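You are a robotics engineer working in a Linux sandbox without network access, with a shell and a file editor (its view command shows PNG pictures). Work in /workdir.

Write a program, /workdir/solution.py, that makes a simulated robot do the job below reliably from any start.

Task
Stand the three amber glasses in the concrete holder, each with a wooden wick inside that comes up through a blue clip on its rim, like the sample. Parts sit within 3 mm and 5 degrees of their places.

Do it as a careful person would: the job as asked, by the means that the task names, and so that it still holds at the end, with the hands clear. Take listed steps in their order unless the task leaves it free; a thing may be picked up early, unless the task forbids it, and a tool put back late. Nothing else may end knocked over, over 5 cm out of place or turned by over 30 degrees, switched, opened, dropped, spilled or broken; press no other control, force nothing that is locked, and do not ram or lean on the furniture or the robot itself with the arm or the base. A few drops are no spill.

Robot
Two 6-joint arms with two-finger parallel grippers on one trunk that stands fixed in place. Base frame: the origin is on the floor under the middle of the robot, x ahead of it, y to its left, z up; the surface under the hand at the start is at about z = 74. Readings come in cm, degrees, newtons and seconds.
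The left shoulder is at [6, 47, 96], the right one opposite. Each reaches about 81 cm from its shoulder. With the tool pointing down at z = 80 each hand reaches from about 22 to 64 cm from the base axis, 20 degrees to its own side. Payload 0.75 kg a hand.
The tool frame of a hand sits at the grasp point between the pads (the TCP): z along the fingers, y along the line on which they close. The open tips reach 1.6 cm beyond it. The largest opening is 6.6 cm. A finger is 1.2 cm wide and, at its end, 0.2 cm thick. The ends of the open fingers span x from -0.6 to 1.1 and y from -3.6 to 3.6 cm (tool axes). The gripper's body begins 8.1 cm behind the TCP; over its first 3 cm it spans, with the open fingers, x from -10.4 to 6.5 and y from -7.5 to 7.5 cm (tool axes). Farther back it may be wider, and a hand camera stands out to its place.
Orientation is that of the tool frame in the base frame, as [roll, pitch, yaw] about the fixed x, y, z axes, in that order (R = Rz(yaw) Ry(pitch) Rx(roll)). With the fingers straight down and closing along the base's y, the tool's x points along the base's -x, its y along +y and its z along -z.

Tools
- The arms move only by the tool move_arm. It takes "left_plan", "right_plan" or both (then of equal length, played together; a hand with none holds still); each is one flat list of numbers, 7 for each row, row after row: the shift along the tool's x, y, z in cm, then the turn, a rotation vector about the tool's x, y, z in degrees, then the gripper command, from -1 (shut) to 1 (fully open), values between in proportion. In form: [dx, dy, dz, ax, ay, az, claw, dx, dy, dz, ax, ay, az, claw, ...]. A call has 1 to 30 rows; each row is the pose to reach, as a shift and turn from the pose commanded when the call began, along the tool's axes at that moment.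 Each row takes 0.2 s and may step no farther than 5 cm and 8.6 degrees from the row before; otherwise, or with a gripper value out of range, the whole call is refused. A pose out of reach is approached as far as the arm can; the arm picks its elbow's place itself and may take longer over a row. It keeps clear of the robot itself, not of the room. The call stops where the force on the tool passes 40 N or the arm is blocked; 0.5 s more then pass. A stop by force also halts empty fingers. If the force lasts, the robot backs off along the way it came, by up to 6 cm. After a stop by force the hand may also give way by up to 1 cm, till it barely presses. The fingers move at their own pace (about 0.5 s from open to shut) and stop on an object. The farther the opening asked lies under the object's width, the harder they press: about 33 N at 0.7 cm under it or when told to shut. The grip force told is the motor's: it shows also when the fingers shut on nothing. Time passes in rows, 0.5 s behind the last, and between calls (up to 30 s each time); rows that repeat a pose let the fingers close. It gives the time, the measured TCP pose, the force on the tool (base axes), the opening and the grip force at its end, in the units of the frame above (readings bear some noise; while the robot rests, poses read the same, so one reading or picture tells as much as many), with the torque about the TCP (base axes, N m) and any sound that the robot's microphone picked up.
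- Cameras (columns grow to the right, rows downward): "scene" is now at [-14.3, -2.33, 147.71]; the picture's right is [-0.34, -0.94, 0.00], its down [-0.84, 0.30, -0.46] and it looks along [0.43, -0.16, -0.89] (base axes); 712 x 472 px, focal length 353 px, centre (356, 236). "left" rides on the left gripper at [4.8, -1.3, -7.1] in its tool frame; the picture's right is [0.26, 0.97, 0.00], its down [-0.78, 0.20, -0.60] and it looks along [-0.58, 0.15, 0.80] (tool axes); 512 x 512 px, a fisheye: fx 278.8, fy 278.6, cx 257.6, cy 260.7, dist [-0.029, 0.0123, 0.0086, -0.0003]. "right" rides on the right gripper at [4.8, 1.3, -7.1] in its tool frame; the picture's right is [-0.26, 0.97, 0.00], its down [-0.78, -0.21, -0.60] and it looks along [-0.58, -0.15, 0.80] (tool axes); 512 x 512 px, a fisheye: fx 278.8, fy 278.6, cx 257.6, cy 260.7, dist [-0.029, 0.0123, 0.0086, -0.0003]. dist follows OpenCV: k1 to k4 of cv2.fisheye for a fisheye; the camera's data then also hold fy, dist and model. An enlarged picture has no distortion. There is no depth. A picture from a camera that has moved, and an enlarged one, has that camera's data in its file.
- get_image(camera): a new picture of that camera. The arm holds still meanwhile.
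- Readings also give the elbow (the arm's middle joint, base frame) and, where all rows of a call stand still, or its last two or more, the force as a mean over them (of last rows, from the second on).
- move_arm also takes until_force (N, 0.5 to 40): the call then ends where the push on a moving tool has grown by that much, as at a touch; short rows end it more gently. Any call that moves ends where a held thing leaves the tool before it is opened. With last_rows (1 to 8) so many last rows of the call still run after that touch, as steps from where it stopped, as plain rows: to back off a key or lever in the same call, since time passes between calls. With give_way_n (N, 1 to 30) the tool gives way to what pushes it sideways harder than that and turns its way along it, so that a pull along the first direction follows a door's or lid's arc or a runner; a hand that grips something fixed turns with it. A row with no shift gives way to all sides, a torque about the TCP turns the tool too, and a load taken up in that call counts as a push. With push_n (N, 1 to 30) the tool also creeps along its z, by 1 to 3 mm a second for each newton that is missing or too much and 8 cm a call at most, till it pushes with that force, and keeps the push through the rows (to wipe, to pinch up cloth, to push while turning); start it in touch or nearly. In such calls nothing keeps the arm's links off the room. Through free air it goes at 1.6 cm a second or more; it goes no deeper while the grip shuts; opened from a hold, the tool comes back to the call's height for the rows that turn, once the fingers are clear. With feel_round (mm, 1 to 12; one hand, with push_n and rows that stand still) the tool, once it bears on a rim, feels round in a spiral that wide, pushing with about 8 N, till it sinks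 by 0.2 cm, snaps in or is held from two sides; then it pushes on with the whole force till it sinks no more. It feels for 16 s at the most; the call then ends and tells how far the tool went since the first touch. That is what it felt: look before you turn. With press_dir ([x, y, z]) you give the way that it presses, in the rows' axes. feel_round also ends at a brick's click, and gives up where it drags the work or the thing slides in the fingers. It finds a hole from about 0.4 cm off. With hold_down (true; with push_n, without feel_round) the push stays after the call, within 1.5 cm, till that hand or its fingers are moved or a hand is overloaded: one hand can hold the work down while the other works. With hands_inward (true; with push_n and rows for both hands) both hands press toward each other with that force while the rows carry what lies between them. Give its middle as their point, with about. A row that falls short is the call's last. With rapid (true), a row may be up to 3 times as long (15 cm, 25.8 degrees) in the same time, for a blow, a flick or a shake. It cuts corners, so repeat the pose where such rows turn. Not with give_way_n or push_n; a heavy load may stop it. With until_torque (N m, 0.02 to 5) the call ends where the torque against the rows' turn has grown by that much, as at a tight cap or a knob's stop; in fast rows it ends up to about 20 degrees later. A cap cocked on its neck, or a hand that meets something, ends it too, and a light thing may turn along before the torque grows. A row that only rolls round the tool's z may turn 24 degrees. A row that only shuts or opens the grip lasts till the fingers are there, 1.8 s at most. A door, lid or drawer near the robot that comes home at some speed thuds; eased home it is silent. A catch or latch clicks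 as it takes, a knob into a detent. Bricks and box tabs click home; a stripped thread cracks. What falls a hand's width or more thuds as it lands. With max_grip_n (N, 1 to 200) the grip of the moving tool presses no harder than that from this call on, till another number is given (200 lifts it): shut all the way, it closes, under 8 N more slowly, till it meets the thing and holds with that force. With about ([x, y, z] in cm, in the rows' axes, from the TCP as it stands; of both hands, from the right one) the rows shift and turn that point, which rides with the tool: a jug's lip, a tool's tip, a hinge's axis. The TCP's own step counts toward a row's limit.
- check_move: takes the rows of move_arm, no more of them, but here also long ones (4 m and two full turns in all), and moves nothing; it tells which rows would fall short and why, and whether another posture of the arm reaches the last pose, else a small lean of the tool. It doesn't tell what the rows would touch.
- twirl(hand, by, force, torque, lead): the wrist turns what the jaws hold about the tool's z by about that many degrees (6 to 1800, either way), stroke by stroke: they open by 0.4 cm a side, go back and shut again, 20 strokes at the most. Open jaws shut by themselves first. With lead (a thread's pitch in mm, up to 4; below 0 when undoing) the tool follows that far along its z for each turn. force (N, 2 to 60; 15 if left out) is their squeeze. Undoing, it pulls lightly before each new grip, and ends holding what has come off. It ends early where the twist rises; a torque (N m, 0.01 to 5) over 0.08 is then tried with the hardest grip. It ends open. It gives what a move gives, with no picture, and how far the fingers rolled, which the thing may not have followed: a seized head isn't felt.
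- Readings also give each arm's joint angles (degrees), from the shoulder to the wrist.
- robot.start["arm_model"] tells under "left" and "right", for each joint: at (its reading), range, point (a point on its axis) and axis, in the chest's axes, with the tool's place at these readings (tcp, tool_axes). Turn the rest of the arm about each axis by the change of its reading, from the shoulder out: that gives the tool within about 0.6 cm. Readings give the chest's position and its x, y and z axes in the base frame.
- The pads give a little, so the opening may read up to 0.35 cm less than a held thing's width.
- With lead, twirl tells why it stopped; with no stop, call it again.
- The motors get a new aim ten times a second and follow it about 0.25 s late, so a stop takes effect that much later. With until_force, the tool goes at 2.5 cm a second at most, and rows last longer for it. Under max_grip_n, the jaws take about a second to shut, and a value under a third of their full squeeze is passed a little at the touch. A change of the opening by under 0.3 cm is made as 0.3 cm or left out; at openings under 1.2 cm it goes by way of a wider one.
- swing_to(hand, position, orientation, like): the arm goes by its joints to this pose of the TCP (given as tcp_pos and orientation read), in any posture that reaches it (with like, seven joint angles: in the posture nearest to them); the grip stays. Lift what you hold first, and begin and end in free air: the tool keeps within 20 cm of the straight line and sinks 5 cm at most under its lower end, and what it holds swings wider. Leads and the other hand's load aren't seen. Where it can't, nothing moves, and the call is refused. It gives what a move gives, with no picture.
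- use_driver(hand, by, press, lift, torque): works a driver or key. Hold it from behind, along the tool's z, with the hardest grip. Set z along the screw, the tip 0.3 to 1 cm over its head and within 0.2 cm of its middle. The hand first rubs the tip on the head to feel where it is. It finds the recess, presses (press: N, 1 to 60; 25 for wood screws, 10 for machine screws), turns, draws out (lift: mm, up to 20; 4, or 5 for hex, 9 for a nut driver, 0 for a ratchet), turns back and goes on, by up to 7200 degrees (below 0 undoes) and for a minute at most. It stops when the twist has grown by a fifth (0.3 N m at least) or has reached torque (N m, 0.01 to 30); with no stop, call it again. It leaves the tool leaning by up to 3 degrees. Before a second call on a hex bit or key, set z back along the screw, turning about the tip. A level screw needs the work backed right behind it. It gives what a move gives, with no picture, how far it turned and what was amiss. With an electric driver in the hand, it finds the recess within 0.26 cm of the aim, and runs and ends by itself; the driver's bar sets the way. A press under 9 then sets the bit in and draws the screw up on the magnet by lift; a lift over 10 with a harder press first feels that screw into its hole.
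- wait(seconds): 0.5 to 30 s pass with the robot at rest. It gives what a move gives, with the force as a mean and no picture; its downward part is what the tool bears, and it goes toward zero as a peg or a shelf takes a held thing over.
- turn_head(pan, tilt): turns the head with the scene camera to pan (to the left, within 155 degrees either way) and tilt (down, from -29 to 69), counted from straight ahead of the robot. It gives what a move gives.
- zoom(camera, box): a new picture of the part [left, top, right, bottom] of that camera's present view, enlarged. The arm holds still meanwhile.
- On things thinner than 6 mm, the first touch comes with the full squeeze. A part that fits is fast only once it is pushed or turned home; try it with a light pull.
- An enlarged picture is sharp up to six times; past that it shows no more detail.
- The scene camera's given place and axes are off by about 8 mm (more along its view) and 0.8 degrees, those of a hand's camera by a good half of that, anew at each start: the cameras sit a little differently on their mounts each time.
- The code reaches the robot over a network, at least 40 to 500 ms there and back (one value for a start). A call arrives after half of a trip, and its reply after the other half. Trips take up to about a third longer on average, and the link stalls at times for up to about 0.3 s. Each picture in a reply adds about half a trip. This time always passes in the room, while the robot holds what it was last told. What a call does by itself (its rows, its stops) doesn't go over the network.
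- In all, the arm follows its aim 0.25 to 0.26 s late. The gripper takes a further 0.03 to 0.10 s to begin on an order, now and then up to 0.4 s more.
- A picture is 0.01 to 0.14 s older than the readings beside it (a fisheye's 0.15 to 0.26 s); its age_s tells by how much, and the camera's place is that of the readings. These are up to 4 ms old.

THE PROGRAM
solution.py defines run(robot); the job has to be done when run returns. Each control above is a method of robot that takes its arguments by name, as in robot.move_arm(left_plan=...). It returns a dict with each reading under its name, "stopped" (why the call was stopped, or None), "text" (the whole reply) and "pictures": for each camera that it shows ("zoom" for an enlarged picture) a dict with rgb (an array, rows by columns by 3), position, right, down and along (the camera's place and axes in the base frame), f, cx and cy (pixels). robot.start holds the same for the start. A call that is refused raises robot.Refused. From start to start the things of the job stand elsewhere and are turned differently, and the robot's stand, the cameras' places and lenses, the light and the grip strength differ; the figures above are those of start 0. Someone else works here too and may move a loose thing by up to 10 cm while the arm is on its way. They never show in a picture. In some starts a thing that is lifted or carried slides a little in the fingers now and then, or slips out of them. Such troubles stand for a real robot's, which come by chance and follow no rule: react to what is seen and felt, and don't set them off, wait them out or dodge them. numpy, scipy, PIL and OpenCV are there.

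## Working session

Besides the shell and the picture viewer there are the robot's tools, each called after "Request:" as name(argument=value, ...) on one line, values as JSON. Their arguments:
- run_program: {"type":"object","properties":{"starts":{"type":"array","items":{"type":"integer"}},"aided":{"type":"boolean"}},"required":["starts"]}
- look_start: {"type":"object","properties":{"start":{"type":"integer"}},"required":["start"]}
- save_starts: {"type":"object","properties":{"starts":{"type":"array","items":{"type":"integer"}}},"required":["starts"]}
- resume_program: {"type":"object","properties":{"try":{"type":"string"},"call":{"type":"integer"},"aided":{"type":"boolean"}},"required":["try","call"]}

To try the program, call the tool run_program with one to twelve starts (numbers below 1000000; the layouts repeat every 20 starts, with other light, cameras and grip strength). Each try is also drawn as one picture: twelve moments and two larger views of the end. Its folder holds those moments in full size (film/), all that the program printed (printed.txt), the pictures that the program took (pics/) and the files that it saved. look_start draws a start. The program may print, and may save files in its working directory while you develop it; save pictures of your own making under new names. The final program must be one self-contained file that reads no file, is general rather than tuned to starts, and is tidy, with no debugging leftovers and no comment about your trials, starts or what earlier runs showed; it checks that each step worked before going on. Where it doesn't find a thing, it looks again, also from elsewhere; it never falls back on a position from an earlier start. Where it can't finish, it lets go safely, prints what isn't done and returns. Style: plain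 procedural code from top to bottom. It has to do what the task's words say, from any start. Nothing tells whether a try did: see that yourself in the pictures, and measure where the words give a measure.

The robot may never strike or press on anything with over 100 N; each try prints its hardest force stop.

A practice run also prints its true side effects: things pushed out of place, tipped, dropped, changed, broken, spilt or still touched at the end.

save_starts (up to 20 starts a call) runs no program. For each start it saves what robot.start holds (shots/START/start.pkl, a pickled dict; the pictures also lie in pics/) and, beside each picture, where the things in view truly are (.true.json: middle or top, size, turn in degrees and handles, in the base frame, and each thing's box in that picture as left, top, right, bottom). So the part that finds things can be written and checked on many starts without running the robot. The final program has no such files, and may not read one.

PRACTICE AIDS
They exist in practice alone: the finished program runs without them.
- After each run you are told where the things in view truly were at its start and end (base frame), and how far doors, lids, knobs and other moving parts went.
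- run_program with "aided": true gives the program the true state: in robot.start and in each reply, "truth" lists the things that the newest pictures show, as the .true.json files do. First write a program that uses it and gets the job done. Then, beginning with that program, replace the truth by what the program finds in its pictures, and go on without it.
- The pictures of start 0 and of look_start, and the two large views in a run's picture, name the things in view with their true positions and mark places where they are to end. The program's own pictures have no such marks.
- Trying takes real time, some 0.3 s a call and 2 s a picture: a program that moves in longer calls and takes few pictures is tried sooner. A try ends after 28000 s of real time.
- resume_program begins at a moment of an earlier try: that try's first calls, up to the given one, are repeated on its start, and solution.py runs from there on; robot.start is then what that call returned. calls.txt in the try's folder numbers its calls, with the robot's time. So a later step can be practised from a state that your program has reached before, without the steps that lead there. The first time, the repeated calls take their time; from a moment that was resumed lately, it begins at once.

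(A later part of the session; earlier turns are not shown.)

```bash
cd /workdir && cat src/p2.py
```

```text
# ---------------------------------------------------------------- shapes
# Every thing has its origin in the middle of its top. An outline is a set of edge points, each
# with its direction, its outward side and the colour contrast to be expected across it.

HEIGHT = dict(holder=2.2, glass=5.8, wick=9.3, clip=2.2)
POCKETS = (-8.2, 0.0, 8.2)
POCKET_DEPTH = 1.0
GLASS_RADIUS = 2.5
GLASS_FLOOR = 0.55
RACK_FLOOR = 0.8
CLIP_ON_RIM = 1.4                     # from the clip's top down to where it bears

DARKER = -np.ones(3) / 3
CONCRETE = np.array([0.3, 0.3, -1.6])
AMBER = np.array([1.0, 0.0, -1.0])
WOOD = np.array([0.9, -1.1, -0.1])
ANY_COLOUR = np.zeros(3)

SIZE = dict(holder=[12.52, 3.99, 2.64], glass=[2.5, 2.23, 2.24, 5.3], wick=[0.6, 0.08, 0.16, 0.35, 8.45, 1.115, 9.17],
            clip=[1.345, 1.38, 1.05, 0.395, 3.11, 2.61, 1.75, 2.92, 0.75, 0.195],
            fingers=[-0.13, 0.87, 0.0, 0.19, 1.6, -1.93, 1.93, 0.5, 2.3])


def join(outlines):
    return [np.concatenate(column) for column in zip(*outlines)]


def only(outline, wanted):
    return [column[wanted] for column in outline]


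def circle(radius, z, count=32, x=0.0):
    angle = np.arange(count) * 2 * np.pi / count
    return np.stack([x + radius * np.cos(angle), radius * np.sin(angle), np.full(count, z)], 1)


def box(xs, ys, zs):
    return np.array([(x, y, z) for x in xs for y in ys for z in zs], float)


def ring_edge(radius, z, contrast, count=60, x=0.0):
    outward = circle(1, 0, count)
    return circle(radius, z, count, x), np.cross(UP, outward), outward, np.tile(contrast, (count, 1))


def straight_edge(a, b, outward, contrast, count):
    a, b = np.array(a, float), np.array(b, float)
    points = a + (b - a) * (np.arange(count)[:, None] + 0.5) / count
    return [points] + [np.tile(v, (count, 1)) for v in ((b - a) / norm(b - a), outward, contrast)]


def silhouette(solids, eye, contrast, pitch, covers=()):
    """Outline of a union of convex solids as seen from the eye, less what the covers hide."""
    ahead = np.concatenate(solids).mean(0) - eye
    ahead /= norm(ahead)
    across = np.linalg.svd(ahead[None])[2][1:]
    hulls = []
    for corners in list(solids) + list(covers):
        flat = (corners - eye) @ across.T / ((corners - eye) @ ahead)[:, None]
        order = cv2.convexHull(np.float32(flat * 1000), returnPoints=False)[:, 0]
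        flat, sides = flat[order], flat[np.roll(order, -1)] - flat[order]
        normals = sides[:, ::-1] * [1, -1] / norm(sides, axis=1)[:, None]
        hulls.append((corners[order], flat, normals, norm(sides, axis=1)))
    outlines = []
    for i, (corners, _, normals, lengths) in enumerate(hulls[:len(solids)]):
        ends = np.r_[0, np.cumsum(lengths)]
        run = np.arange(0, ends[-1], pitch / norm(corners.mean(0) - eye))
        k = np.searchsorted(ends, run, 'right') - 1
        along, outward = (np.roll(corners, -1, 0) - corners)[k], normals[k] @ across
        points = corners[k] + along * ((run - ends[k]) / lengths[k])[:, None]
        beside = points + 0.03 * outward - eye
        beside = beside @ across.T / (beside @ ahead)[:, None]
        free = np.ones(len(points), bool)
        for _, flat, walls, _ in hulls[:i] + hulls[i + 1:]:
            free &= (beside @ walls.T > (flat * walls).sum(1)).any(1)
        along = along / norm(along, axis=1)[:, None]
        outlines.append((points[free], along[free], outward[free], np.tile(contrast, (free.sum(), 1))))
    return join(outlines)


def holder_outline(eye):
    a, b, r = SIZE['holder']
    outlines = [ring_edge(r, 0, DARKER / 0.08, x=x) for x in POCKETS]
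    for s in (-1, 1):
        # A side that faces the eye is darker than the top, and the top is darker than the table.
        outlines.append(straight_edge((-11.5, s * b, 0), (11.5, s * b, 0), (0, s, 0),
                                      (CONCRETE if s * eye[1] < b else -DARKER) / 0.08, 70))
        outlines.append(straight_edge((s * a, -3, 0), (s * a, 3, 0), (s, 0, 0),
                                      (CONCRETE if s * eye[0] < a else -DARKER) / 0.08, 36))
    return join(outlines)


def glass_outline(eye):
    """The rim's two edges, and the floor as far as it shows through the mouth."""
    outer, inner, floor, depth = SIZE['glass']
    ring = ring_edge(floor, -depth, AMBER / 0.15)
    mouth = ring[0] + (eye - ring[0]) * depth / (eye[2] + depth)
    return join([ring_edge(outer, 0, AMBER / 0.22, 120), ring_edge(inner, 0, -AMBER / 0.15, 40),
                 only(ring, norm(mouth, axis=1) < inner - 0.2)])


def held_wick_outline(eye):
    w, t, cut, drop, length, disc, depth = SIZE['wick']
    strip = np.r_[box((-w, w), (-t, t), (-length, -drop)), box((cut - w, w - cut), (-t, t), (0,))]
    return join([silhouette([strip], eye, (WOOD + DARKER / 3) / 0.08, 0.06),
                 silhouette([circle(disc, -depth)], eye, ANY_COLOUR, 0.06, [box((-w, w), (-t, t), (-depth, 0))])])


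def wick_outline(eye):
    """A rack or a glass may hide the near half of the foot."""
    outline = held_wick_outline(eye)
    return only(outline, outline[3].any(1) | (outline[0][:, :2] @ eye[:2] < 0))


def wick_end_outline(eye):
    """The part that stands out above a clip."""
    outline = held_wick_outline(eye)
    return only(outline, outline[0][:, 2] > -2.4)


def clip_solids():
    hub, under, top, w, reach, inner, knee, toe, a, b = SIZE['clip']
    solids = [np.r_[circle(hub, -under), circle(hub, -0.08), circle(hub - 0.08, 0)]]
    hook = np.r_[box((-w, w), (inner, reach), (-top, -knee)), box((-w, w), (toe, reach), (-2.2,))]
    for angle in (0, 120, 240):
        solids += [solid @ turn(2, angle).T for solid in (box((-w, w), (1, reach), (-under, -top)), hook)]
    return solids


def clip_outline(eye):
    return silhouette(clip_solids(), eye, -AMBER / 0.2, 0.08)


def finger_outline(eye):
    xa, xb, ya, yb, z, xc, xd, yc, yd = SIZE['fingers']
    finger = np.r_[box((xa, xb), (ya, yb), (z,)), box((xc, xd), (yc, yd), (-3.5,))] + [0, FULL_GAP / 2, 0]
    outline = join([silhouette([finger * [1, s, 1]], eye, DARKER / 0.25, 0.06) for s in (-1, 1)])
    return only(outline, outline[0][:, 2] > -2.6)


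OUTLINE = dict(holder=holder_outline, glass=glass_outline, wick=wick_outline, clip=clip_outline)


# ---------------------------------------------------------------- pictures

def make_view(picture, camera):
    """A picture with its camera's pose; colours are taken relative to the white of the table."""
    rgb = cv2.GaussianBlur(picture['rgb'].astype(np.float32), (0, 0), 0.7)
    brightness = rgb.mean(2)
    rgb /= np.median(rgb[brightness >= np.percentile(brightness, 75)], axis=0)
    return dict(picture, rgb=rgb, clear=np.ones(brightness.shape, np.float32), camera=camera)


def project(view, points):
    """Pixels of points in the base frame."""
    local = (points - view['camera'][:3, 3]) @ view['camera'][:3, :3]
    if view.get('model') == 'fisheye':
        radius = norm(local[..., :2], axis=-1) + 1e-9
        angle = np.arctan2(radius, local[..., 2])
        scale = angle * np.polyval([*view['dist'][::-1], 1], np.minimum(angle, 1.3) ** 2) / radius
    else:
        scale = 1 / np.maximum(local[..., 2], 1e-3)
    return local[..., :2] * scale[..., None] * [view['f'], view.get('fy', view['f'])] + [view['cx'], view['cy']]


def sample(image, pixels):
    return cv2.remap(image, np.float32(pixels), None, cv2.INTER_LINEAR, borderMode=cv2.BORDER_CONSTANT)


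def covered(view, solids):
    """The view with the places of some convex solids left out."""
    clear = view['clear'].copy()
    shares = np.linspace(0, 1, 5)[:, None, None, None]
    for solid in solids:
        pixels = project(view, (solid * shares + solid[:, None] * (1 - shares)).reshape(-1, 3))
        hull = cv2.convexHull(np.int32(np.round(pixels)))
        cv2.fillConvexPoly(clear, hull, 0)
        cv2.polylines(clear, [hull], True, 0, 5)
    return dict(view, clear=clear)


def finger_solids(gap):
    """Both fingers in the tool frame, slice by slice."""
    xa, xb, ya, yb, z, xc, xd, yc, yd = SIZE['fingers']
    tip, root = box((xa, xb), (ya, yb), (z,)), box((xc, xd), (yc, yd), (-3.5,))
    cuts = [tip + (root - tip) * share + [0, gap / 2, 0] for share in np.linspace(0, 1.5, 7)]
    return [np.r_[a, b] * [1, s, 1] for a, b in zip(cuts, cuts[1:]) for s in (-1, 1)]


def hand_view(arm, picture):
    tool = tool_pose(arm)
    return covered(make_view(picture, tool @ arm['mount']), [put(tool, s) for s in finger_solids(arm['gap'])])


def fit(view, outline, guess, doubt, search):
    """Draw an outline onto the edges of a picture.

    The doubt says how far the guess may be off along and about each of its axes, the search how far
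    (cm) edges are sought. Gives the pose and the share of the visible outline that lies on edges.
    """
    pose, stiffness = guess, np.diag(1 / np.square(np.array(doubt, float)))
    widest = max(search * view['f'] / norm(guess[:3, 3] - view['camera'][:3, 3]), 2)
    for spread in np.r_[np.geomspace(widest, 1.2, int(2.5 * np.log(widest)) + 1), 1, 1]:
        points, along, outward, contrast = outline(put(inv(pose), view['camera'][:3, 3]))
        pixels = project(view, put(pose, points))
        normal = (project(view, put(pose, points + 0.01 * along)) - pixels)[:, ::-1] * [1, -1]
        normal *= np.sign((normal * (project(view, put(pose, points + 0.01 * outward)) - pixels)).sum(1))[:, None]
        normal /= norm(normal, axis=1)[:, None] + 1e-12

        offsets = np.arange(-int(5 * spread) - 8, int(5 * spread) + 9) / 2
        spots = pixels[:, None] + offsets[:, None] * normal[:, None]
        colours, clear = sample(view['rgb'], spots), sample(view['clear'], spots) > 0.99
        change = (colours[:, :-4] - colours[:, 4:]) / (colours[:, abs(offsets) < 4].mean(1, keepdims=True) + 0.1)
        strength = np.where(contrast.any(1)[:, None], (change * contrast[:, None]).sum(2), norm(change, axis=2) / 0.15)
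        before, here, after = strength[:, :-2], strength[:, 1:-1], strength[:, 2:]
        edges = np.clip(here, 0, 1) ** 2 * (here >= before) * (here > after) * clear[:, 3:-3]
        places = offsets[3:-3] + 0.25 * np.clip((before - after) / np.minimum(before - 2 * here + after, -1e-9), -1, 1)

        slopes = np.stack([((project(view, put(nudge(pose, 1e-3 * axis), points)) - pixels) * normal).sum(1) / 1e-3
                           for axis in np.eye(6)], 1)
        strayed, step = step_between(guess, pose), np.zeros(6)
        for _ in range(4):
            pull = edges * np.exp(-0.5 * ((places - (slopes @ step)[:, None]) / spread) ** 2)
            total = pull.sum(1)
            trust = total / (total + 0.15)
            weighted = slopes.T * trust / (2 * spread) ** 2
            aims = (pull * places).sum(1) / (total + 1e-9)
            step = np.linalg.solve(weighted @ slopes + stiffness, weighted @ aims - stiffness @ strayed)
        pose = nudge(pose, step)
    seen = clear[:, len(offsets) // 2]
    view['fit'] = dict(pixels=pixels, normal=normal, trust=trust, seen=seen, miss=aims - slopes @ step, slopes=slopes, points=points, outline=outline)  # DEV
    hits = (trust > 0.6) / (1 + ((aims - slopes @ step) / 1.5) ** 2)
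    return pose, hits[seen].sum() / max(seen.sum(), 0.2 * len(seen))


# ---------------------------------------------------------------- finding things

def grid(centre, half, cell):
    xs, ys = (c + np.arange(-h, h + cell / 2, cell) for c, h in zip(centre, np.broadcast_to(half, 2)))
    return np.stack(np.meshgrid(xs, ys, [0.0], indexing='ij'), -1)[:, :, 0]


def colour_map(view, contrast):
    return np.log(view['rgb'] + 0.1) @ np.float32(contrast)


def peaks(scores, places, least, spacing):
    """The places of the best scores, best first, with their cells."""
    scores, found = scores.copy(), []
    while scores.max() > least and len(found) < 20:
        cell = np.unravel_index(scores.argmax(), scores.shape)
        found.append((places[cell], scores[cell], cell))
        scores[norm(places - places[cell], axis=2) < spacing] = least
    return found


def spot_holder(view, centre, half, yaws):
    """Rough pose of the holder, by matching its outline to the picture as seen from above."""
    cell, top = 0.25, TABLE + HEIGHT['holder']
    places = grid(centre, np.add(half, 14), cell) + top * UP
    pixels = project(view, places)
    slope = np.array(np.gradient(cv2.GaussianBlur(sample(colour_map(view, DARKER), pixels), (0, 0), 1.2)))
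    slope *= (cv2.erode(sample(view['clear'], pixels), np.ones((5, 5))) > 0.99) / (norm(slope, axis=0) + 0.02)
    best = []
    for yaw in yaws:
        points, _, outward, contrast = holder_outline(put(inv(upright(*centre[:2], top, yaw)), view['camera'][:3, 3]))
        rows, columns = np.int32(np.round(points @ turn(2, yaw).T / cell) + 56).T[:2]
        inward = outward @ turn(2, yaw).T * np.sign(contrast[:, 2:])
        score = 0
        for axis in (0, 1):
            kernel = np.zeros((113, 113), np.float32)
            np.add.at(kernel, (rows, columns), inward[:, axis] / len(points))
            score = score + cv2.matchTemplate(slope[axis], kernel, cv2.TM_CCORR)
        row, column = np.unravel_index(score.argmax(), score.shape)
        best.append((score.max(), upright(*places[row + 56, column + 56], yaw)))
    return max(best, key=lambda entry: entry[0])[1]


def spot_glasses(view, centre, half, top):
    """Rims: thin rings that are more amber, darker or (in glare) brighter than both their sides."""
    cell, margin = 0.1, 30
    places = grid(centre, np.add(half, margin * cell), cell) + top * UP
    pixels = project(view, places)
    amber, dark = (sample(colour_map(view, contrast), pixels) for contrast in (AMBER, DARKER))
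    maps = np.array([amber / 0.15, dark / 0.15, -dark / 0.1])
    rows, columns = np.subtract(amber.shape, 2 * margin)
    score = 0
    for ray in circle(1, 0, 36):
        inner, rim, outer = (maps[:, a:a + rows, b:b + columns] for a, b in
                             (margin + np.int32(np.round(radius * ray[:2] / cell)) for radius in (2.1, 2.4, 2.7)))
        score = score + np.clip((rim - np.maximum(inner, outer)).max(0), 0, 1) / 36
    core = (slice(margin, -margin),) * 2
    score = score * np.clip(cv2.blur(amber, (31, 31))[core] / 0.15, 0, 1)
    return [(upright(*place), value) for place, value, _ in peaks(score, places[core], 0.3, 4)]


def spot_wicks(view, centre, half, top):
    """Wicks: upright brown strips that end at the given height."""
    places = grid(centre, half, 0.12) + top * UP
    sideways = np.cross(places - view['camera'][:3, 3], UP)
    sideways *= 0.9 / (norm(sideways, axis=2, keepdims=True) + 1e-9)
    wood, score = colour_map(view, WOOD), 0
    for z, weight in [(z, 0.1) for z in np.linspace(-7.6, -0.9, 8)] + [(-0.2, 0.2), (0.7, -0.15), (1.3, -0.15)]:
        left, middle, right = (sample(wood, project(view, places + z * UP + s * sideways)) for s in (-1, 0, 1))
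        ridge = np.minimum((middle - np.minimum(np.maximum(left, right), 0.38)) / 0.15, (middle - 0.2) / 0.2)
        score = score + weight * np.clip(ridge, 0, 1) * (middle > np.minimum(left, right) + 0.05)
    return [(upright(*place), value) for place, value, _ in peaks(cv2.blur(score, (2, 2)), places, 0.5, 1.5)]


def spot_clips(view, centre, half, top):
    """Clips: blue patches of the size of a hub and its arms."""
    places = grid(centre, np.add(half, 3), 0.15) + (top - 0.8) * UP
    blue = np.float32(sample(colour_map(view, -AMBER), project(view, places)) > 0.45)
    score = cv2.GaussianBlur(blue, (0, 0), 8)[20:-20, 20:-20]
    return [(upright(*place[:2], top), value) for place, value, _ in peaks(score, places[20:-20, 20:-20], 0.3, 4)]


SPOT = dict(glass=spot_glasses, wick=spot_wicks, clip=spot_clips)



def clip_yaw(view, pose):
    """The three arms give the turn to within 120 degrees."""
    angles = np.arange(0, 360, 5)
    spots = turn(2, angles) @ np.array([(0, r, -1.1) for r in (1.9, 2.3, 2.7)]).T
    blue = sample(colour_map(view, -AMBER), project(view, put(pose, spots.transpose(0, 2, 1)))) > 0.45
    return pose @ upright(0, 0, 0, np.degrees(np.angle(blue.sum(1) @ np.exp(3j * np.radians(angles)))) / 3)


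def clip_slot(view, pose):
    """Of the three ways in which the arms fit, the one with the slot along x."""
    poses = [pose @ upright(0, 0, 0, yaw) for yaw in (0, 120, 240)]
    top = np.median(sample(view['rgb'], project(view, put(pose, circle(1.1, 0)))[None])[0], axis=0)
    slot = box((-0.65, -0.5, -0.35, 0.35, 0.5, 0.65), (-0.08, 0, 0.08), (0,))
    return max(poses, key=lambda p: abs(sample(view['rgb'], project(view, put(p, slot))[None]) - top).sum())


def best_fit(view, outline, guesses, doubt, search):
    return max((fit(view, outline, guess, doubt, search) for guess in guesses), key=lambda found: found[1])


def refine(view, kind, pose):
    """Exact pose of a thing from its rough place, with the quality of the match."""
    if kind == 'glass':
        return fit(view, glass_outline, pose, (1, 1, 0.4, 3, 3, 0.1), 0.5)
    if kind == 'clip':
        pose, quality = fit(view, clip_outline, clip_yaw(view, pose), (1, 1, 0.4, 4, 4, 20), 0.6)
        return clip_slot(view, pose), quality
    turned = [pose @ upright(0, 0, 0, yaw) for yaw in range(0, 180, 30)]
    return best_fit(view, wick_outline, turned, (0.7, 0.7, 0.25, 0.7, 0.7, 25), 0.4)


def find(view, kind, guess, half, least=0.6):
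    """Things of a kind within half cm of the guess and at its height, the clearest first."""
    places = [guess] + [pose for pose, _ in SPOT[kind](view, guess[:2, 3], half, guess[2, 3])]
    found = []
    for pose, quality in sorted((refine(view, kind, place) for place in places), key=lambda entry: -entry[1]):
        if quality > least and abs(pose[2, 3] - guess[2, 3]) < 1.2 and all(apart(pose, p) > 2.5 for p in found):
            found.append(pose)
    return found


def find_holder(view, centre, half, yaws, doubt):
    pose, _ = fit(view, holder_outline, spot_holder(view, centre, half, yaws), doubt, 1.2)
    return fit(view, holder_outline, pose, doubt, 0.5)
```

```bash
cd /workdir && cat src/p3.py; cat src/dev.py; cat build.sh
```

```text
# ---------------------------------------------------------------- planning
# The bench holds the arms, the holder's pose and the things. A thing has a kind, a pose and, once
# it is in its place, the number of its pocket as its seat.

AZIMUTHS = np.arange(-180, 180, 10)
TILTS = np.arange(0, 40, 5)
GRIP_POINT = np.array([0.37, 0.0, 1.1])
GRIP = dict(glass=dict(depth=1.7, width=4.92, wide=6.6, loose=6.0, force=22),
            wick=dict(depth=0.9, width=0.1, wide=2.8, loose=2.2, force=25),
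            clip=dict(depth=0.35, width=2.5, wide=4.4, loose=4.0, force=18))
RADIUS = dict(glass=2.5, wick=0.7, clip=3.1)
SEATED_TOP = dict(glass=HEIGHT['glass'] - POCKET_DEPTH,
                  wick=GLASS_FLOOR + HEIGHT['wick'] - POCKET_DEPTH,
                  clip=HEIGHT['glass'] + CLIP_ON_RIM - POCKET_DEPTH)
ABOVE_ALL = TABLE + 15


def seat_pose(bench, seat, kind):
    return raised(upright(*put(bench['holder'], (POCKETS[seat], 0, 0))), SEATED_TOP[kind])


def seated(bench, seat, kind):
    return next((thing for thing in bench['things'] if thing['seat'] == seat and thing['kind'] == kind), None)


def stack_at(bench, pose):
    return [thing for thing in bench['things'] if apart(thing['pose'], pose) < 2]


def obstacles(bench, spared=()):
    """Everything on the table as upright cylinders: x, y, top and radius."""
    rows = [(*put(bench['holder'], (x, 0, 0)), 4.6) for x in (-10, -5, 0, 5, 10)] + bench['fixtures']
    return np.array(rows + [(*thing['pose'][:3, 3], RADIUS[thing['kind']]) for thing in bench['things']
                            if not any(thing is other for other in spared)])


def hand_points(gap):
    """Points on those sides of the hand that can meet something."""
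    return np.concatenate(finger_solids(gap) + [box((-3, 0, 3), np.linspace(-7.5, 7.5, 9), (-8.1,)),
                                                box((4, 6.8), (-3, -1, 1, 3), (-6.4, -8.7, -11)),
                                                box((-10.4, -8, -5.5), (-2.5, 0, 2.5), (-8.1,))])


def clearance(poses, points, blocks):
    """For each pose, the least distance of its points from the cylinders."""
    points = np.einsum('...ij,nj->...ni', poses[..., :3, :3], points) + poses[..., None, :3, 3]
    least = np.full(points.shape[:-2], np.inf)
    for x, y, top, radius in blocks:
        beside = np.hypot(points[..., 0] - x, points[..., 1] - y) - radius
        least = np.minimum(least, np.maximum(beside, points[..., 2] - top).min(-1))
    return least


def grip_pose(kind, pose, azimuth, tilt):
    """The tool's pose on a thing; arrays of angles give an array of poses."""
    axes = hand_axes(azimuth, tilt)
    depth = GRIP[kind]['depth'] - 0.4 * np.sin(np.radians(tilt))
    poses = np.tile(np.eye(4), axes.shape[:-2] + (1, 1))
    poses[..., :3, :3] = axes
    poses[..., :3, 3] = pose[:3, 3] - np.multiply.outer(depth, UP) - axes @ GRIP_POINT
    return poses


def grip_costs(bench, kind, pose, spared):
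    """How awkward it is to hold a thing at this place, for each arm, tilt and azimuth."""
    poses = grip_pose(kind, pose, AZIMUTHS, TILTS[:, None])
    room = clearance(poses, hand_points(GRIP[kind]['wide']), obstacles(bench, spared))
    costs = []
    for arm in bench['arms']:
        q = inverse(arm, poses)
        stretch = np.maximum(*(norm(wrist_of(arm, raised(poses, lift)), axis=-1) for lift in (0, 7)))
        twist = wrap(AZIMUTHS - arm['side'] * q[..., 0])
        cost = ((TILTS[:, None] / 25) ** 2 + (twist / 90) ** 2 + np.maximum(stretch - 55.5, 0) ** 2 / 5
                + np.maximum(2.2 - room, 0) ** 2 * 1.5)
        possible = ((stretch < STRETCH - 0.8) & (stretch > 24) & (room > 0.4) & (abs(twist) < 115)
                    & (abs(AZIMUTHS) < 165) & (q[..., 1] < 67) & (q[..., 4] > 20) & (q[..., 4] < 112))
        costs.append(np.where(possible, cost, np.inf))
    return np.array(costs)


def pick_costs(costs, kind, yaw):
    """A wick is taken by its faces, so the hand must stand about in its plane."""
    askew = abs(wrap(AZIMUTHS - yaw, 180))
    return costs + np.where(askew < 22, (askew / 12) ** 2, np.inf) if kind == 'wick' else costs


def best_move(picks, places, turns):
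    """The cheapest way from one place to another, the hand turning by one of the given angles."""
    turns = np.asarray(turns)
    ends = np.int32(np.round(wrap(AZIMUTHS[:, None] + turns) / 10 + 18)) % len(AZIMUTHS)
    total = picks[..., None] + places[..., ends]
    arm, tilt, start, way = np.unravel_index(total.argmin(), total.shape)
    return dict(cost=total.min(), arm=arm, tilt=TILTS[tilt], start=AZIMUTHS[start],
                end=wrap(AZIMUTHS[start] + turns[way]))


def final_turns(bench, seat, kind, yaw):
    """A clip's slot must end along its wick; glasses and wicks may end turned anyhow."""
    if kind != 'clip':
        return AZIMUTHS
    return yaw_of(seated(bench, seat, 'wick')['pose']) - yaw + np.array([0, 180])


def free_spots(bench, thing):
    """A few bare places on the near side of the holder where a thing can be set down."""
    places = grid(bench['holder'][:2, 3] - (13, 0), (6, 22), 2).reshape(-1, 3) + TABLE * UP
    patch = places[:, None] + np.concatenate([circle(radius, 0, 16) for radius in (1, 2.5, 4)])
    colours = sample(bench['scene']['rgb'], project(bench['scene'], patch))
    bare = ((colours.min(2) > 0.5) & (np.ptp(colours, axis=2) < 0.2)).all(1)
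    blocks = obstacles(bench, [thing])
    room = (norm(places[:, None, :2] - blocks[:, :2], axis=2) - blocks[:, 3]).min(1)
    merit = np.where(bare & (room > 4), 100 + 2 * np.minimum(room, 7) - abs(places[:, 1]) - 0.3 * places[:, 0], 0)
    return [upright(*place[:2], TABLE + HEIGHT[thing['kind']])
            for place, _, _ in peaks(merit[None], places[None], 0, 5)[:5]]


def plan_move(bench, thing, seat, straight=True):
    """The next move of a thing toward a seat: straight there, or to a spot for another grip.

    Without a seat the thing is only set aside.
    """
    kind, yaw = thing['kind'], yaw_of(thing['pose'])
    picks = pick_costs(grip_costs(bench, kind, thing['pose'], [thing] + stack_at(bench, thing['pose'])), kind, yaw)
    for number, arm in enumerate(bench['arms']):
        if arm['load'] is thing:
            azimuth, _, _ = hand_angles(tool_pose(arm))
            tilt = hand_angles(inv(thing['pose'] @ upright(0, 0, 0, -yaw)) @ tool_pose(arm))[1]
            picks[:] = np.inf
            picks[number, abs(TILTS - tilt).argmin(), abs(wrap(AZIMUTHS - azimuth)).argmin()] = 0
    best = dict(cost=np.inf)
    if seat is not None:
        target = seat_pose(bench, seat, kind)
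        places = grip_costs(bench, kind, target, [thing] + stack_at(bench, target))
        if straight:
            best = dict(best_move(picks, places, final_turns(bench, seat, kind, yaw)), seat=seat, spot=None)
    for spot in free_spots(bench, thing) if best['cost'] > 6 else []:
        there = grip_costs(bench, kind, spot, [thing])
        for angle in AZIMUTHS[::2]:
            first = best_move(picks, there, [angle])
            cost = first['cost'] + 5
            if seat is not None:
                cost += best_move(pick_costs(there, kind, first['end']), places,
                                  final_turns(bench, seat, kind, yaw + angle))['cost']
            if cost < best['cost']:
                best = dict(first, cost=cost, seat=None, spot=spot)
    return best


def view_pose(arm, point, height, swing=0, extra=0):
    """A pose from which the hand's camera sees a point from some height above it."""
    for tilt in range(0, 45, 5):
        axes = hand_axes(heading(point - arm['shoulder']) + swing, min(tilt + extra, 40))
        ray = axes @ [-0.4, 0, 0.92]
        pose = frame(axes, point + ray * height / ray[2] - axes @ arm['mount'][:3, 3])
        if norm(wrist_of(arm, pose)) < STRETCH - 1.5:
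            break
    return within_reach(arm, raised(pose, max(ABOVE_ALL - pose[2, 3], 0)))


def travel(robot, bench, arm, goal):
    """Rise, cross over at the lowest clear height and sink to the goal."""
    start, load = tool_pose(arm), arm['load']
    points, lowest = hand_points(arm['gap']), ABOVE_ALL * (apart(start, goal) > 3)
    if load:
        foot = np.concatenate([circle(max(RADIUS[load['kind']], 1.1) * share, -HEIGHT[load['kind']], 12) for share in (0, 0.5, 1)])
        points, lowest = np.r_[points, put(arm['hold'], foot)], 0
    blocks = np.r_[obstacles(bench, [load]), [(0, 0, TABLE, 200)]]
    for height in np.arange(max(min(start[2, 3], goal[2, 3]), lowest), TABLE + 30, 0.7):
        ends = [raised(pose, max(height - pose[2, 3], 0)) for pose in (start, goal)]
        ends = [pose if norm(wrist_of(arm, pose)) < STRETCH else within_reach(arm, pose) for pose in ends]
        if clearance(np.array(blend(arm, *ends, np.linspace(0, 1, 30))), points, blocks).min() > 1.6:
            break
    return glide(robot, arm, ends + [goal], 2.5 if load else 4.0)


def park(robot, bench, arm):
    if apart(tool_pose(arm), park_pose(arm)) > 3:
        travel(robot, bench, arm, park_pose(arm))


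def call_arm(robot, bench, number):
    """One arm works at a time; the other waits at the side."""
    park(robot, bench, bench['arms'][1 - number])
    return bench['arms'][number]

# ---------------------------------------------------------------- development harness
import pickle, time, traceback
np.set_printoptions(precision=2, suppress=True, linewidth=170)
DEV = dict(calls=[], notes=[], n=0, truth=None)
class Spy:
    def __init__(s, r):
        s.r = r; s.start = r.start; s.Refused = r.Refused
        DEV['calls'].append(('start', {}, s.strip(r.start))); DEV['truth'] = r.start.get('truth')
    def strip(s, r):
        r = dict(r); r['pictures'] = {k: {a: b for a, b in p.items() if a != 'rgb'} for k, p in r.get('pictures', {}).items()}
        return r
    def __getattr__(s, name):
        def f(**kw):
            r = getattr(s.r, name)(**kw); DEV['n'] += 1
            for p in r.get('pictures', {}).values(): p['call'] = DEV['n']
            if r.get('truth') is not None: DEV['truth'] = r['truth']
            DEV['calls'].append((name, kw, s.strip(r)))
            return r
        return f
def note(tag, **kw):
    DEV['notes'].append((tag, DEV['n'], pickle.loads(pickle.dumps(kw))))
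def say(*a, **k):
    DEV.setdefault('said', []).append(' '.join(map(str, (DEV['n'], *a))))
    if str(a[0]).strip() not in ('check', 'glass', 'wick', 'clip'): print(DEV['n'], *a)
_run = run
def run(robot):
    t = time.process_time()
    try: _run(Spy(robot))
    except Exception: print(traceback.format_exc())
    print('calls', DEV['n'], 'pics', sum(len(c[2]['pictures']) for c in DEV['calls']), 'cpu', round(time.process_time() - t))
    pickle.dump(DEV, open('dev.pkl', 'wb'))
#!/bin/sh
cd /workdir && cat src/p1.py src/p2.py src/p3.py src/p4.py src/dev.py > solution.py && python3 -m py_compile solution.py && (python3 -m pyflakes solution.py 2>/dev/null | head; true)
```

```bash
cd /workdir && cat src/p4.py
```

```text
# ---------------------------------------------------------------- taking stock

LOOSE_TOP = dict(glass=TABLE + HEIGHT['glass'], wick=TABLE + RACK_FLOOR + HEIGHT['wick'], clip=TABLE + HEIGHT['clip'])
FLAT = (2, 2, 0.01, 0.01, 0.01, 5)
HOLDER_VIEWS = ((22, 0, 0), (21, 50, 0), (19, 20, 20), (26, -25, 15), (21, -50, 0))


def hand_picture(robot, arm):
    return robot.get_image(camera=arm['hand'])['pictures'][arm['hand']]


def look(robot, arm):
    return hand_view(arm, hand_picture(robot, arm))


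def scene_view(robot, bench):
    """Two enlarged pictures side by side that show the table, with the arms out of the way."""
    for arm in bench['arms']:
        park(robot, bench, arm)
    whole = robot.start['pictures']['scene']
    rows, columns = whole['rgb'].shape[:2]
    width = int(0.68 * whole['f'])
    height = round(width * rows / columns)
    top = (rows - height) // 2
    left, right = (robot.zoom(camera='scene', box=[x, top, x + width, top + height])['pictures']['zoom']
                   for x in (columns // 2 - width, columns // 2))
    axes = Rotation.from_matrix(np.stack([left[name] for name in ('right', 'down', 'along')], 1)).as_matrix()
    return make_view(dict(left, rgb=np.hstack([left['rgb'], right['rgb']])),
                     frame(axes, left['position'] + bench['scene_shift']))


def sight_holder(robot, bench, number):
    """See the holder from all round with one hand; the fingers in view tell how its camera sits."""
    arm, shots = call_arm(robot, bench, number), []
    for height, swing, extra in HOLDER_VIEWS:
        travel(robot, bench, arm, view_pose(arm, bench['holder'][:3, 3], height, swing, extra))
        shots.append((arm['q'], hand_picture(robot, arm)))
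    slips = [step_between(np.eye(4), fit(make_view(picture, arm['mount']), finger_outline, np.eye(4),
                                         (0.4, 0.4, 0.4, 0.35, 0.35, 0.35), 0.8)[0]) for _, picture in shots]
    arm['mount'] = inv(nudge(np.eye(4), np.median(slips, axis=0))) @ arm['mount']
    sights, holder = [], bench['holder']
    for q, picture in shots:
        view = hand_view(dict(arm, q=q), picture)
        fits = [find_holder(view, holder[:2, 3], (half, half), yaw_of(holder) + np.arange(-9, 10, 3), (2, 2, 2, 15, 15, 15))
                for half in (2, 4, 7)]
        pose, quality = max(fits, key=lambda entry: entry[1])
        note('sight', arm=dict(arm, q=q), call=picture['call'], pose=pose, quality=quality)  # DEV
        if quality > 0.72:
            sights.append((number, q, inv(view['camera']) @ pose))
    return sights


def calibrate(robot, bench):
    """Find the joints' zero errors with which all sightings agree on where the holder is."""
    arms, rough = bench['arms'], bench['holder']
    sights = sight_holder(robot, bench, 1) + sight_holder(robot, bench, 0)

    def unpack(x):
        mounts = [nudge(np.eye(4), np.r_[0, 0, 0, slip]) @ arm['mount'] for arm, slip in zip(arms, x[12:18].reshape(2, 3))]
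        return x[:12].reshape(2, 6), mounts, upright(x[18], x[19], rough[2, 3], x[20])

    def misses(x):
        zeros, mounts, holder = unpack(x)
        errors = [step_between(holder, forward(arms[i], q + zeros[i]) @ mounts[i] @ seen) for i, q, seen in sights]
        return np.r_[x[:12] / 2, x[12:18] / 0.3, (np.reshape(errors, (-1, 6)) / (0.08, 0.08, 0.1, 0.7, 0.3, 0.2)).ravel()]

    result = least_squares(misses, np.r_[np.zeros(18), rough[:2, 3], yaw_of(rough)], loss='soft_l1', f_scale=2)
    zeros, mounts, bench['holder'] = unpack(result.x)
    for arm, zero, mount in zip(arms, zeros, mounts):
        arm.update(zero=zero, mount=mount)
    bench['scene_shift'] = bench['scene_shift'] + bench['holder'][:3, 3] - rough[:3, 3]
    note('calibrated', bench=dict(bench, scene=None), misses=misses(result.x))  # DEV
    say('calibrated', len(sights), round(result.cost), bench['holder'][:2, 3])  # DEV


def move_holder(bench, pose):
    change = pose @ inv(bench['holder'])
    for thing in bench['things']:
        if thing['seat'] is not None:
            thing['pose'] = change @ thing['pose']
    bench['holder'] = pose


def on_a_glass(view, pose):
    """Whether there is amber under the arms of a clip."""
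    ring = put(pose, np.array([circle(radius, -CLIP_ON_RIM) for radius in (1.8, 2.2)]))
    return (sample(colour_map(view, AMBER), project(view, ring)) > 0.2).mean() > 0.33


def spot_loose(bench, view, kind, centre, half):
    """Poses of what looks like a loose thing of this kind, the likeliest first."""
    if kind == 'wick':
        poses = find(view, kind, upright(*centre, LOOSE_TOP[kind]), half, 0.72)
    else:
        poses = [pose for pose, _ in SPOT[kind](view, centre, half, LOOSE_TOP[kind])]
    if kind == 'clip':
        poses = [pose for pose in poses if not on_a_glass(view, pose)]
    taken = bench['ruled_out'] + [thing['pose'] for thing in bench['things'] if thing['seat'] is not None]
    return [pose for pose in poses if all(apart(pose, other) > 4 for other in taken)]


def survey(robot, bench):
    """List the loose things anew from the head's camera."""
    view = bench['scene'] = scene_view(robot, bench)
    old = bench['holder']
    holder, quality = find_holder(view, old[:2, 3], (12, 12), yaw_of(old) + np.arange(-30, 31, 5), FLAT)
    if quality > 0.35 and apart(holder, old) > 1.2:
        move_holder(bench, holder)
    centre, half = (bench['holder'][0, 3] - 4, 2), (19, 55)
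    if not bench['ruled_out']:
        for pose, _ in spot_clips(view, centre, half, TABLE + 8.4):
            if on_a_glass(view, pose):
                bench['ruled_out'].append(pose)
                bench['fixtures'] += [(*pose[:2, 3], TABLE + 11.2, 3.3), (*pose[:2, 3], TABLE + 1.5, 8)]
    before = bench['things']
    bench['things'] = [thing for thing in before
                       if thing['seat'] is not None or any(arm['load'] is thing for arm in bench['arms'])]
    for kind in GRIP:
        missing = 3 - sum(thing['kind'] == kind for thing in bench['things'])
        for pose in spot_loose(bench, view, kind, centre, half)[:missing]:
            known = [thing for thing in before if thing['kind'] == kind and thing['seat'] is None and apart(thing['pose'], pose) < 2]
            bench['things'].append(known[0] if known else dict(kind=kind, pose=pose, seat=None))
            if kind == 'wick' and not known:
                bench['fixtures'].append((*pose[:2, 3], TABLE + 1.8, 3.2))
    note('survey', bench=dict(bench, scene=None))  # DEV
    say('survey', *(sum(t['kind'] == k and t['seat'] is None for t in bench['things']) for k in GRIP), 'sample', len(bench['ruled_out']))  # DEV


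def set_up(robot):
    arms = [make_arm(robot, hand) for hand in ('left', 'right')]
    bench = dict(arms=arms, things=[], fixtures=[], ruled_out=[], scene_shift=np.zeros(3))
    for arm in arms:
        anchor(robot, arm)
        glide(robot, arm, [park_pose(arm)], 4)
    robot.turn_head(pan=0, tilt=53)
    bench['holder'], _ = find_holder(scene_view(robot, bench), (45, 0), (20, 30), range(0, 180, 6), FLAT)
    calibrate(robot, bench)
    survey(robot, bench)
    return bench


# ---------------------------------------------------------------- handling

ENTRY_DEPTH = dict(glass=POCKET_DEPTH, wick=HEIGHT['glass'] - GLASS_FLOOR, clip=SEATED_TOP['wick'] - SEATED_TOP['glass'])
RETRIES = np.array([(0, 0, 0), (0, 0, 0), (-0.3, 0, 0), (0.3, 0, 0), (0, -0.3, 0), (0, 0.3, 0)])


def relocate(view, thing, half):
    """Update a loose thing from a hand's view; tells whether it is still about where it was."""
    found = find(view, thing['kind'], thing['pose'], half)
    found = sorted((pose for pose in found if apart(pose, thing['pose']) < 1.5 * half),
                   key=lambda pose: apart(pose, thing['pose']))
    note('relocate', thing=thing, found=found, camera=view['camera'], call=view['call'])  # DEV
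    if found:
        thing['pose'] = found[0]
    return bool(found)


def examine(robot, bench, thing, number):
    arm = call_arm(robot, bench, number)
    set_fingers(robot, arm, FULL_GAP)
    point = thing['pose'][:3, 3] - 0.3 * HEIGHT[thing['kind']] * UP
    travel(robot, bench, arm, view_pose(arm, point, 17, 0, 10))
    return relocate(look(robot, arm), thing, 2.5)


def measure_hold(view, arm):
    """Find how the held thing sits in the fingers; tells whether it is there."""
    kind, tool = arm['load']['kind'], tool_pose(arm)
    guess = tool @ arm['hold']
    if kind == 'wick':
        swung = [nudge(guess, np.array([0, 0, 0, 0, angle, 0])) for angle in range(-15, 16, 3)]
        pose, quality = best_fit(view, held_wick_outline, swung, (0.2, 0.05, 0.3, 1, 4, 3), 0.4)
    elif kind == 'glass':
        pose, quality = best_fit(dict(view, clear=np.ones_like(view['clear'])), glass_outline,
                                 [raised(guess, -slid) for slid in (0, 0.5, 1)], (0.4, 0.08, 0.4, 1, 6, 0.1), 0.4)
    else:
        pose, quality = fit(view, clip_outline, guess, (0.3, 0.3, 0.3, 5, 5, 6), 0.4)
    note('hold', kind=kind, guess=guess, pose=pose, quality=quality, arm=arm, call=view['call'])  # DEV
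    if quality < 0.5 or abs(arm['gap'] - GRIP[kind]['width']) > 0.45:
        say('hold lost', kind, round(quality, 2), arm['gap'])  # DEV
        return False
    arm['hold'], arm['load']['pose'] = inv(tool) @ pose, pose
    return True


def pick(robot, bench, thing, move):
    arm, kind = call_arm(robot, bench, move['arm']), thing['kind']
    grip, hover = GRIP[kind], GRIP[kind]['depth'] + 2.3
    set_fingers(robot, arm, grip['wide'])
    if not travel(robot, bench, arm, raised(grip_pose(kind, thing['pose'], move['start'], move['tilt']), hover)):
        return False
    if not relocate(look(robot, arm), thing, 1.2):
        return False
    goal = grip_pose(kind, thing['pose'], move['start'], move['tilt'])
    if not (glide(robot, arm, [raised(goal, hover), raised(goal, 1.8)], 1.0) and home_in(robot, arm, goal, 0.25)):
        return False
    note('at grip', goal=goal, arm=arm)  # DEV
    set_fingers(robot, arm, 0, max_grip_n=grip['force'])
    if abs(arm['gap'] - grip['width']) > 0.45:
        return False
    pose = thing['pose'] if kind == 'clip' else upright(*thing['pose'][:3, 3], move['start'])
    arm['load'], arm['hold'] = thing, inv(tool_pose(arm)) @ pose
    arm['hold'][1, 3] = 0
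    thing['seat'] = None
    return glide(robot, arm, [raised(goal, 2.0)], 0.7, learn=False) and measure_hold(look(robot, arm), arm)


def past_load(view, arm):
    """The view without what the held thing hides."""
    kind, pose = arm['load']['kind'], arm['load']['pose']
    if kind == 'clip':
        solids = clip_solids()
    else:
        radius = GLASS_RADIUS if kind == 'glass' else 0.6
        solids = [np.r_[circle(radius, 0, 12), circle(radius, -HEIGHT[kind], 12)],
                  circle(max(radius, 1.1), -HEIGHT[kind], 12)]
    return covered(view, [put(pose, solid) for solid in solids])


def find_seat(view, bench, seat, kind):
    """Where the top of a thing is to end and where it is to go in, as this view shows them."""
    if kind == 'glass':
        others = [put(thing['pose'], np.r_[circle(GLASS_RADIUS, 0, 12), circle(GLASS_RADIUS, -5, 12)])
                  for thing in bench['things'] if thing['seat'] is not None and thing['kind'] == 'glass']
        holder, quality = fit(covered(view, others), holder_outline, bench['holder'], (0.25, 0.25, 0.2, 0.5, 0.4, 0.3), 0.5)
        note('seat', kind=kind, seat=seat, guess=bench['holder'], pose=holder, quality=quality, camera=view['camera'], call=view['call'])  # DEV
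        place = seat_pose(dict(holder=holder), seat, kind)
        return (place, place) if quality > 0.4 else None
    glass, wick = seated(bench, seat, 'glass'), seated(bench, seat, 'wick')
    rim, quality = fit(view, glass_outline, glass['pose'], (0.4, 0.4, 0.3, 0.7, 0.7, 0.1), 0.5)
    note('seat', kind=kind, seat=seat, guess=glass['pose'], pose=rim, quality=quality, camera=view['camera'], call=view['call'])  # DEV
    place = upright(*rim[:3, 3] + (SEATED_TOP[kind] - SEATED_TOP['glass']) * UP)
    if quality < 0.5:
        return None
    return place, frame(position=(*(wick['pose'] - glass['pose'])[:2, 3], 0)) @ place if kind == 'clip' else place


def lower(robot, arm, kind, entry, place, depth):
    """Bring the held thing in at the entry and down to its place; tells whether it got there."""
    def tool_for(pose, height):
        return raised(pose, height) @ inv(arm['hold'])

    def reaches(pose, height, slack):
        goal = tool_for(pose, height)
        return glide(robot, arm, [goal], 0.5, learn=False) and tool_pose(arm)[2, 3] - goal[2, 3] < slack

    if not home_in(robot, arm, tool_for(entry, depth + 0.4), 0.1):
        return False
    note('entry', goal=tool_for(entry, depth + 0.4), arm=arm, view=look(robot, arm)['call'])  # DEV
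    if depth > 2 and not (reaches(entry, depth - 1.3, 0.8) and reaches(place, 1.5, 0.8)):
        return False
    if kind == 'wick' and depth > 2 and not home_in(robot, arm, tool_for(place, 0.5), 0.08):
        return False
    done = reaches(place, -0.4, 0.9) if kind == 'clip' and depth > 2 else reaches(place, 0, 0.65)
    note('down', goal=tool_for(place, 0), arm=arm, view=look(robot, arm)['call'])  # DEV
    return done


def put_down(robot, bench, move):
    """Carry the held thing to its seat or spot, lower it and let go."""
    arm, seat = bench['arms'][move['arm']], move['seat']
    thing = arm['load']
    kind = thing['kind']
    yaw = yaw_of(thing['pose']) + move['end'] - hand_angles(tool_pose(arm))[0]
    if kind == 'clip' and seat is not None:
        yaw += wrap(yaw_of(seated(bench, seat, 'wick')['pose']) - yaw, 180)
    place = entry = move['spot'] if seat is None else seat_pose(bench, seat, kind)
    depth = 0.1 if seat is None else ENTRY_DEPTH[kind]
    for shift in RETRIES:
        if not travel(robot, bench, arm, upright(*place[:3, 3] + (depth + 1.8) * UP, yaw) @ inv(arm['hold'])):
            return False
        view = look(robot, arm)
        if not measure_hold(view, arm):
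            return False
        if seat is not None:
            found = find_seat(past_load(view, arm), bench, seat, kind)
            if found is None:
                say('seat not seen', kind)  # DEV
                return False
            place, entry = found
        shift = turn(2, move['end']) @ shift
        if lower(robot, arm, kind, upright(*entry[:3, 3] + shift, yaw),
                 upright(*place[:3, 3] + shift * (kind == 'glass'), yaw), depth):
            break
        say('stuck', kind)  # DEV
    else:
        return False
    set_fingers(robot, arm, GRIP[kind]['loose'])
    thing.update(pose=upright(*place[:3, 3], yaw), seat=seat)
    arm['load'] = None
    glide(robot, arm, [within_reach(arm, raised(tool_pose(arm), 5.5))], 0.8, learn=False)
    set_fingers(robot, arm, FULL_GAP)
    view = look(robot, arm)
    return relocate(view, thing, 1.5) if seat is None else check_seat(view, bench, seat)


def check_seat(view, bench, seat):
    """Whether all that has been put into a seat sits as it should."""
    glass, wick, clip = (seated(bench, seat, kind) for kind in GRIP)
    out = []  # DEV
    if clip:
        top, quality = fit(view, clip_outline, clip['pose'], (0.4, 0.4, 0.4, 5, 5, 10), 0.5)
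        guess = raised(upright(*top[:3, 3], yaw_of(top)), SEATED_TOP['wick'] - SEATED_TOP['clip'])
        end, shown = fit(view, wick_end_outline, guess, (0.15, 0.1, 0.2, 1, 1, 5), 0.3)
        out += [quality, shown]  # DEV
        view = covered(view, [put(top, solid) for solid in clip_solids()])
    rim, quality = fit(view, glass_outline, glass['pose'], (0.4, 0.4, 0.3, 4, 4, 0.1), 0.5)
    out.append(quality)  # DEV
    note('check', glass=glass, rim=rim, wick=wick, clip=clip, camera=view['camera'], call=view['call'])  # DEV
    if not wick:
        top = glass['pose'] = rim
    elif not clip:
        guess = upright(*rim[:3, 3] + (SEATED_TOP['wick'] - SEATED_TOP['glass']) * UP, yaw_of(wick['pose']))
        top, quality = fit(view, wick_outline, guess, (0.5, 0.5, 0.05, 0.5, 0.5, 4), 0.5)
        wick['pose'] = frame(position=(glass['pose'] - rim)[:3, 3]) @ top
        out.append(quality)  # DEV
    say(' check', np.round(out, 2), (top - (rim if wick else seat_pose(bench, seat, 'glass')))[:3, 3], round(lean_of(top), 1))  # DEV
    return True


def recover(robot, bench):
    """After a step that failed: get clear, see what the hands hold and take stock."""
    for arm in bench['arms']:
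        load = arm['load']
        if load and not measure_hold(look(robot, arm), arm):
            bench['things'] = [thing for thing in bench['things'] if thing is not load]
            arm['load'] = None
        if not arm['load'] and arm['gap'] < FULL_GAP - 0.3:
            set_fingers(robot, arm, min(arm['gap'] + 2, FULL_GAP))
    survey(robot, bench)


def open_seats(bench):
    """What is to be done next: the glasses first, then wick and clip for one glass after the other."""
    glasses = [(seat, 'glass') for seat in range(3) if not seated(bench, seat, 'glass')]
    return glasses or [(seat, kind) for seat in range(3) for kind in ('wick', 'clip') if not seated(bench, seat, kind)][:1]


def choose(bench):
    """The hardest of the open seats, and the thing that gets there most easily."""
    options = []
    held = [arm['load'] for arm in bench['arms'] if arm['load']]
    for seat, kind in open_seats(bench):
        loose = [thing for thing in held or bench['things'] if thing['kind'] == kind and thing['seat'] is None]
        moves = [(plan_move(bench, thing, seat), thing, seat) for thing in loose]
        options += sorted((entry for entry in moves if entry[0]['cost'] < np.inf), key=lambda entry: entry[0]['cost'])[:1]
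    return max(options, key=lambda entry: entry[0]['cost'], default=None)


def advance(robot, bench):
    """Move one thing; tells whether that worked."""
    choice = choose(bench)
    if choice is None:
        return False
    move, thing, seat = choice
    if bench['arms'][move['arm']]['load'] is not thing:
        if not examine(robot, bench, thing, move['arm']):
            say('not seen', thing['kind'], thing['pose'][:2, 3])  # DEV
            return False
        move = plan_move(bench, thing, seat)
        if move['cost'] == np.inf:
            return False
        say(thing['kind'], thing['pose'][:2, 3].round(), 'LR'[move['arm']], move['tilt'], move['seat'], end='')  # DEV
        if not pick(robot, bench, thing, move):
            return False
    return put_down(robot, bench, move)


def run(robot):
    bench = set_up(robot)
    troubles = 0
    while open_seats(bench) and troubles < 4:
        if not advance(robot, bench):
            troubles += 1
            say('TROUBLE')  # DEV
            recover(robot, bench)
    for arm in bench['arms']:
        park(robot, bench, arm)
```

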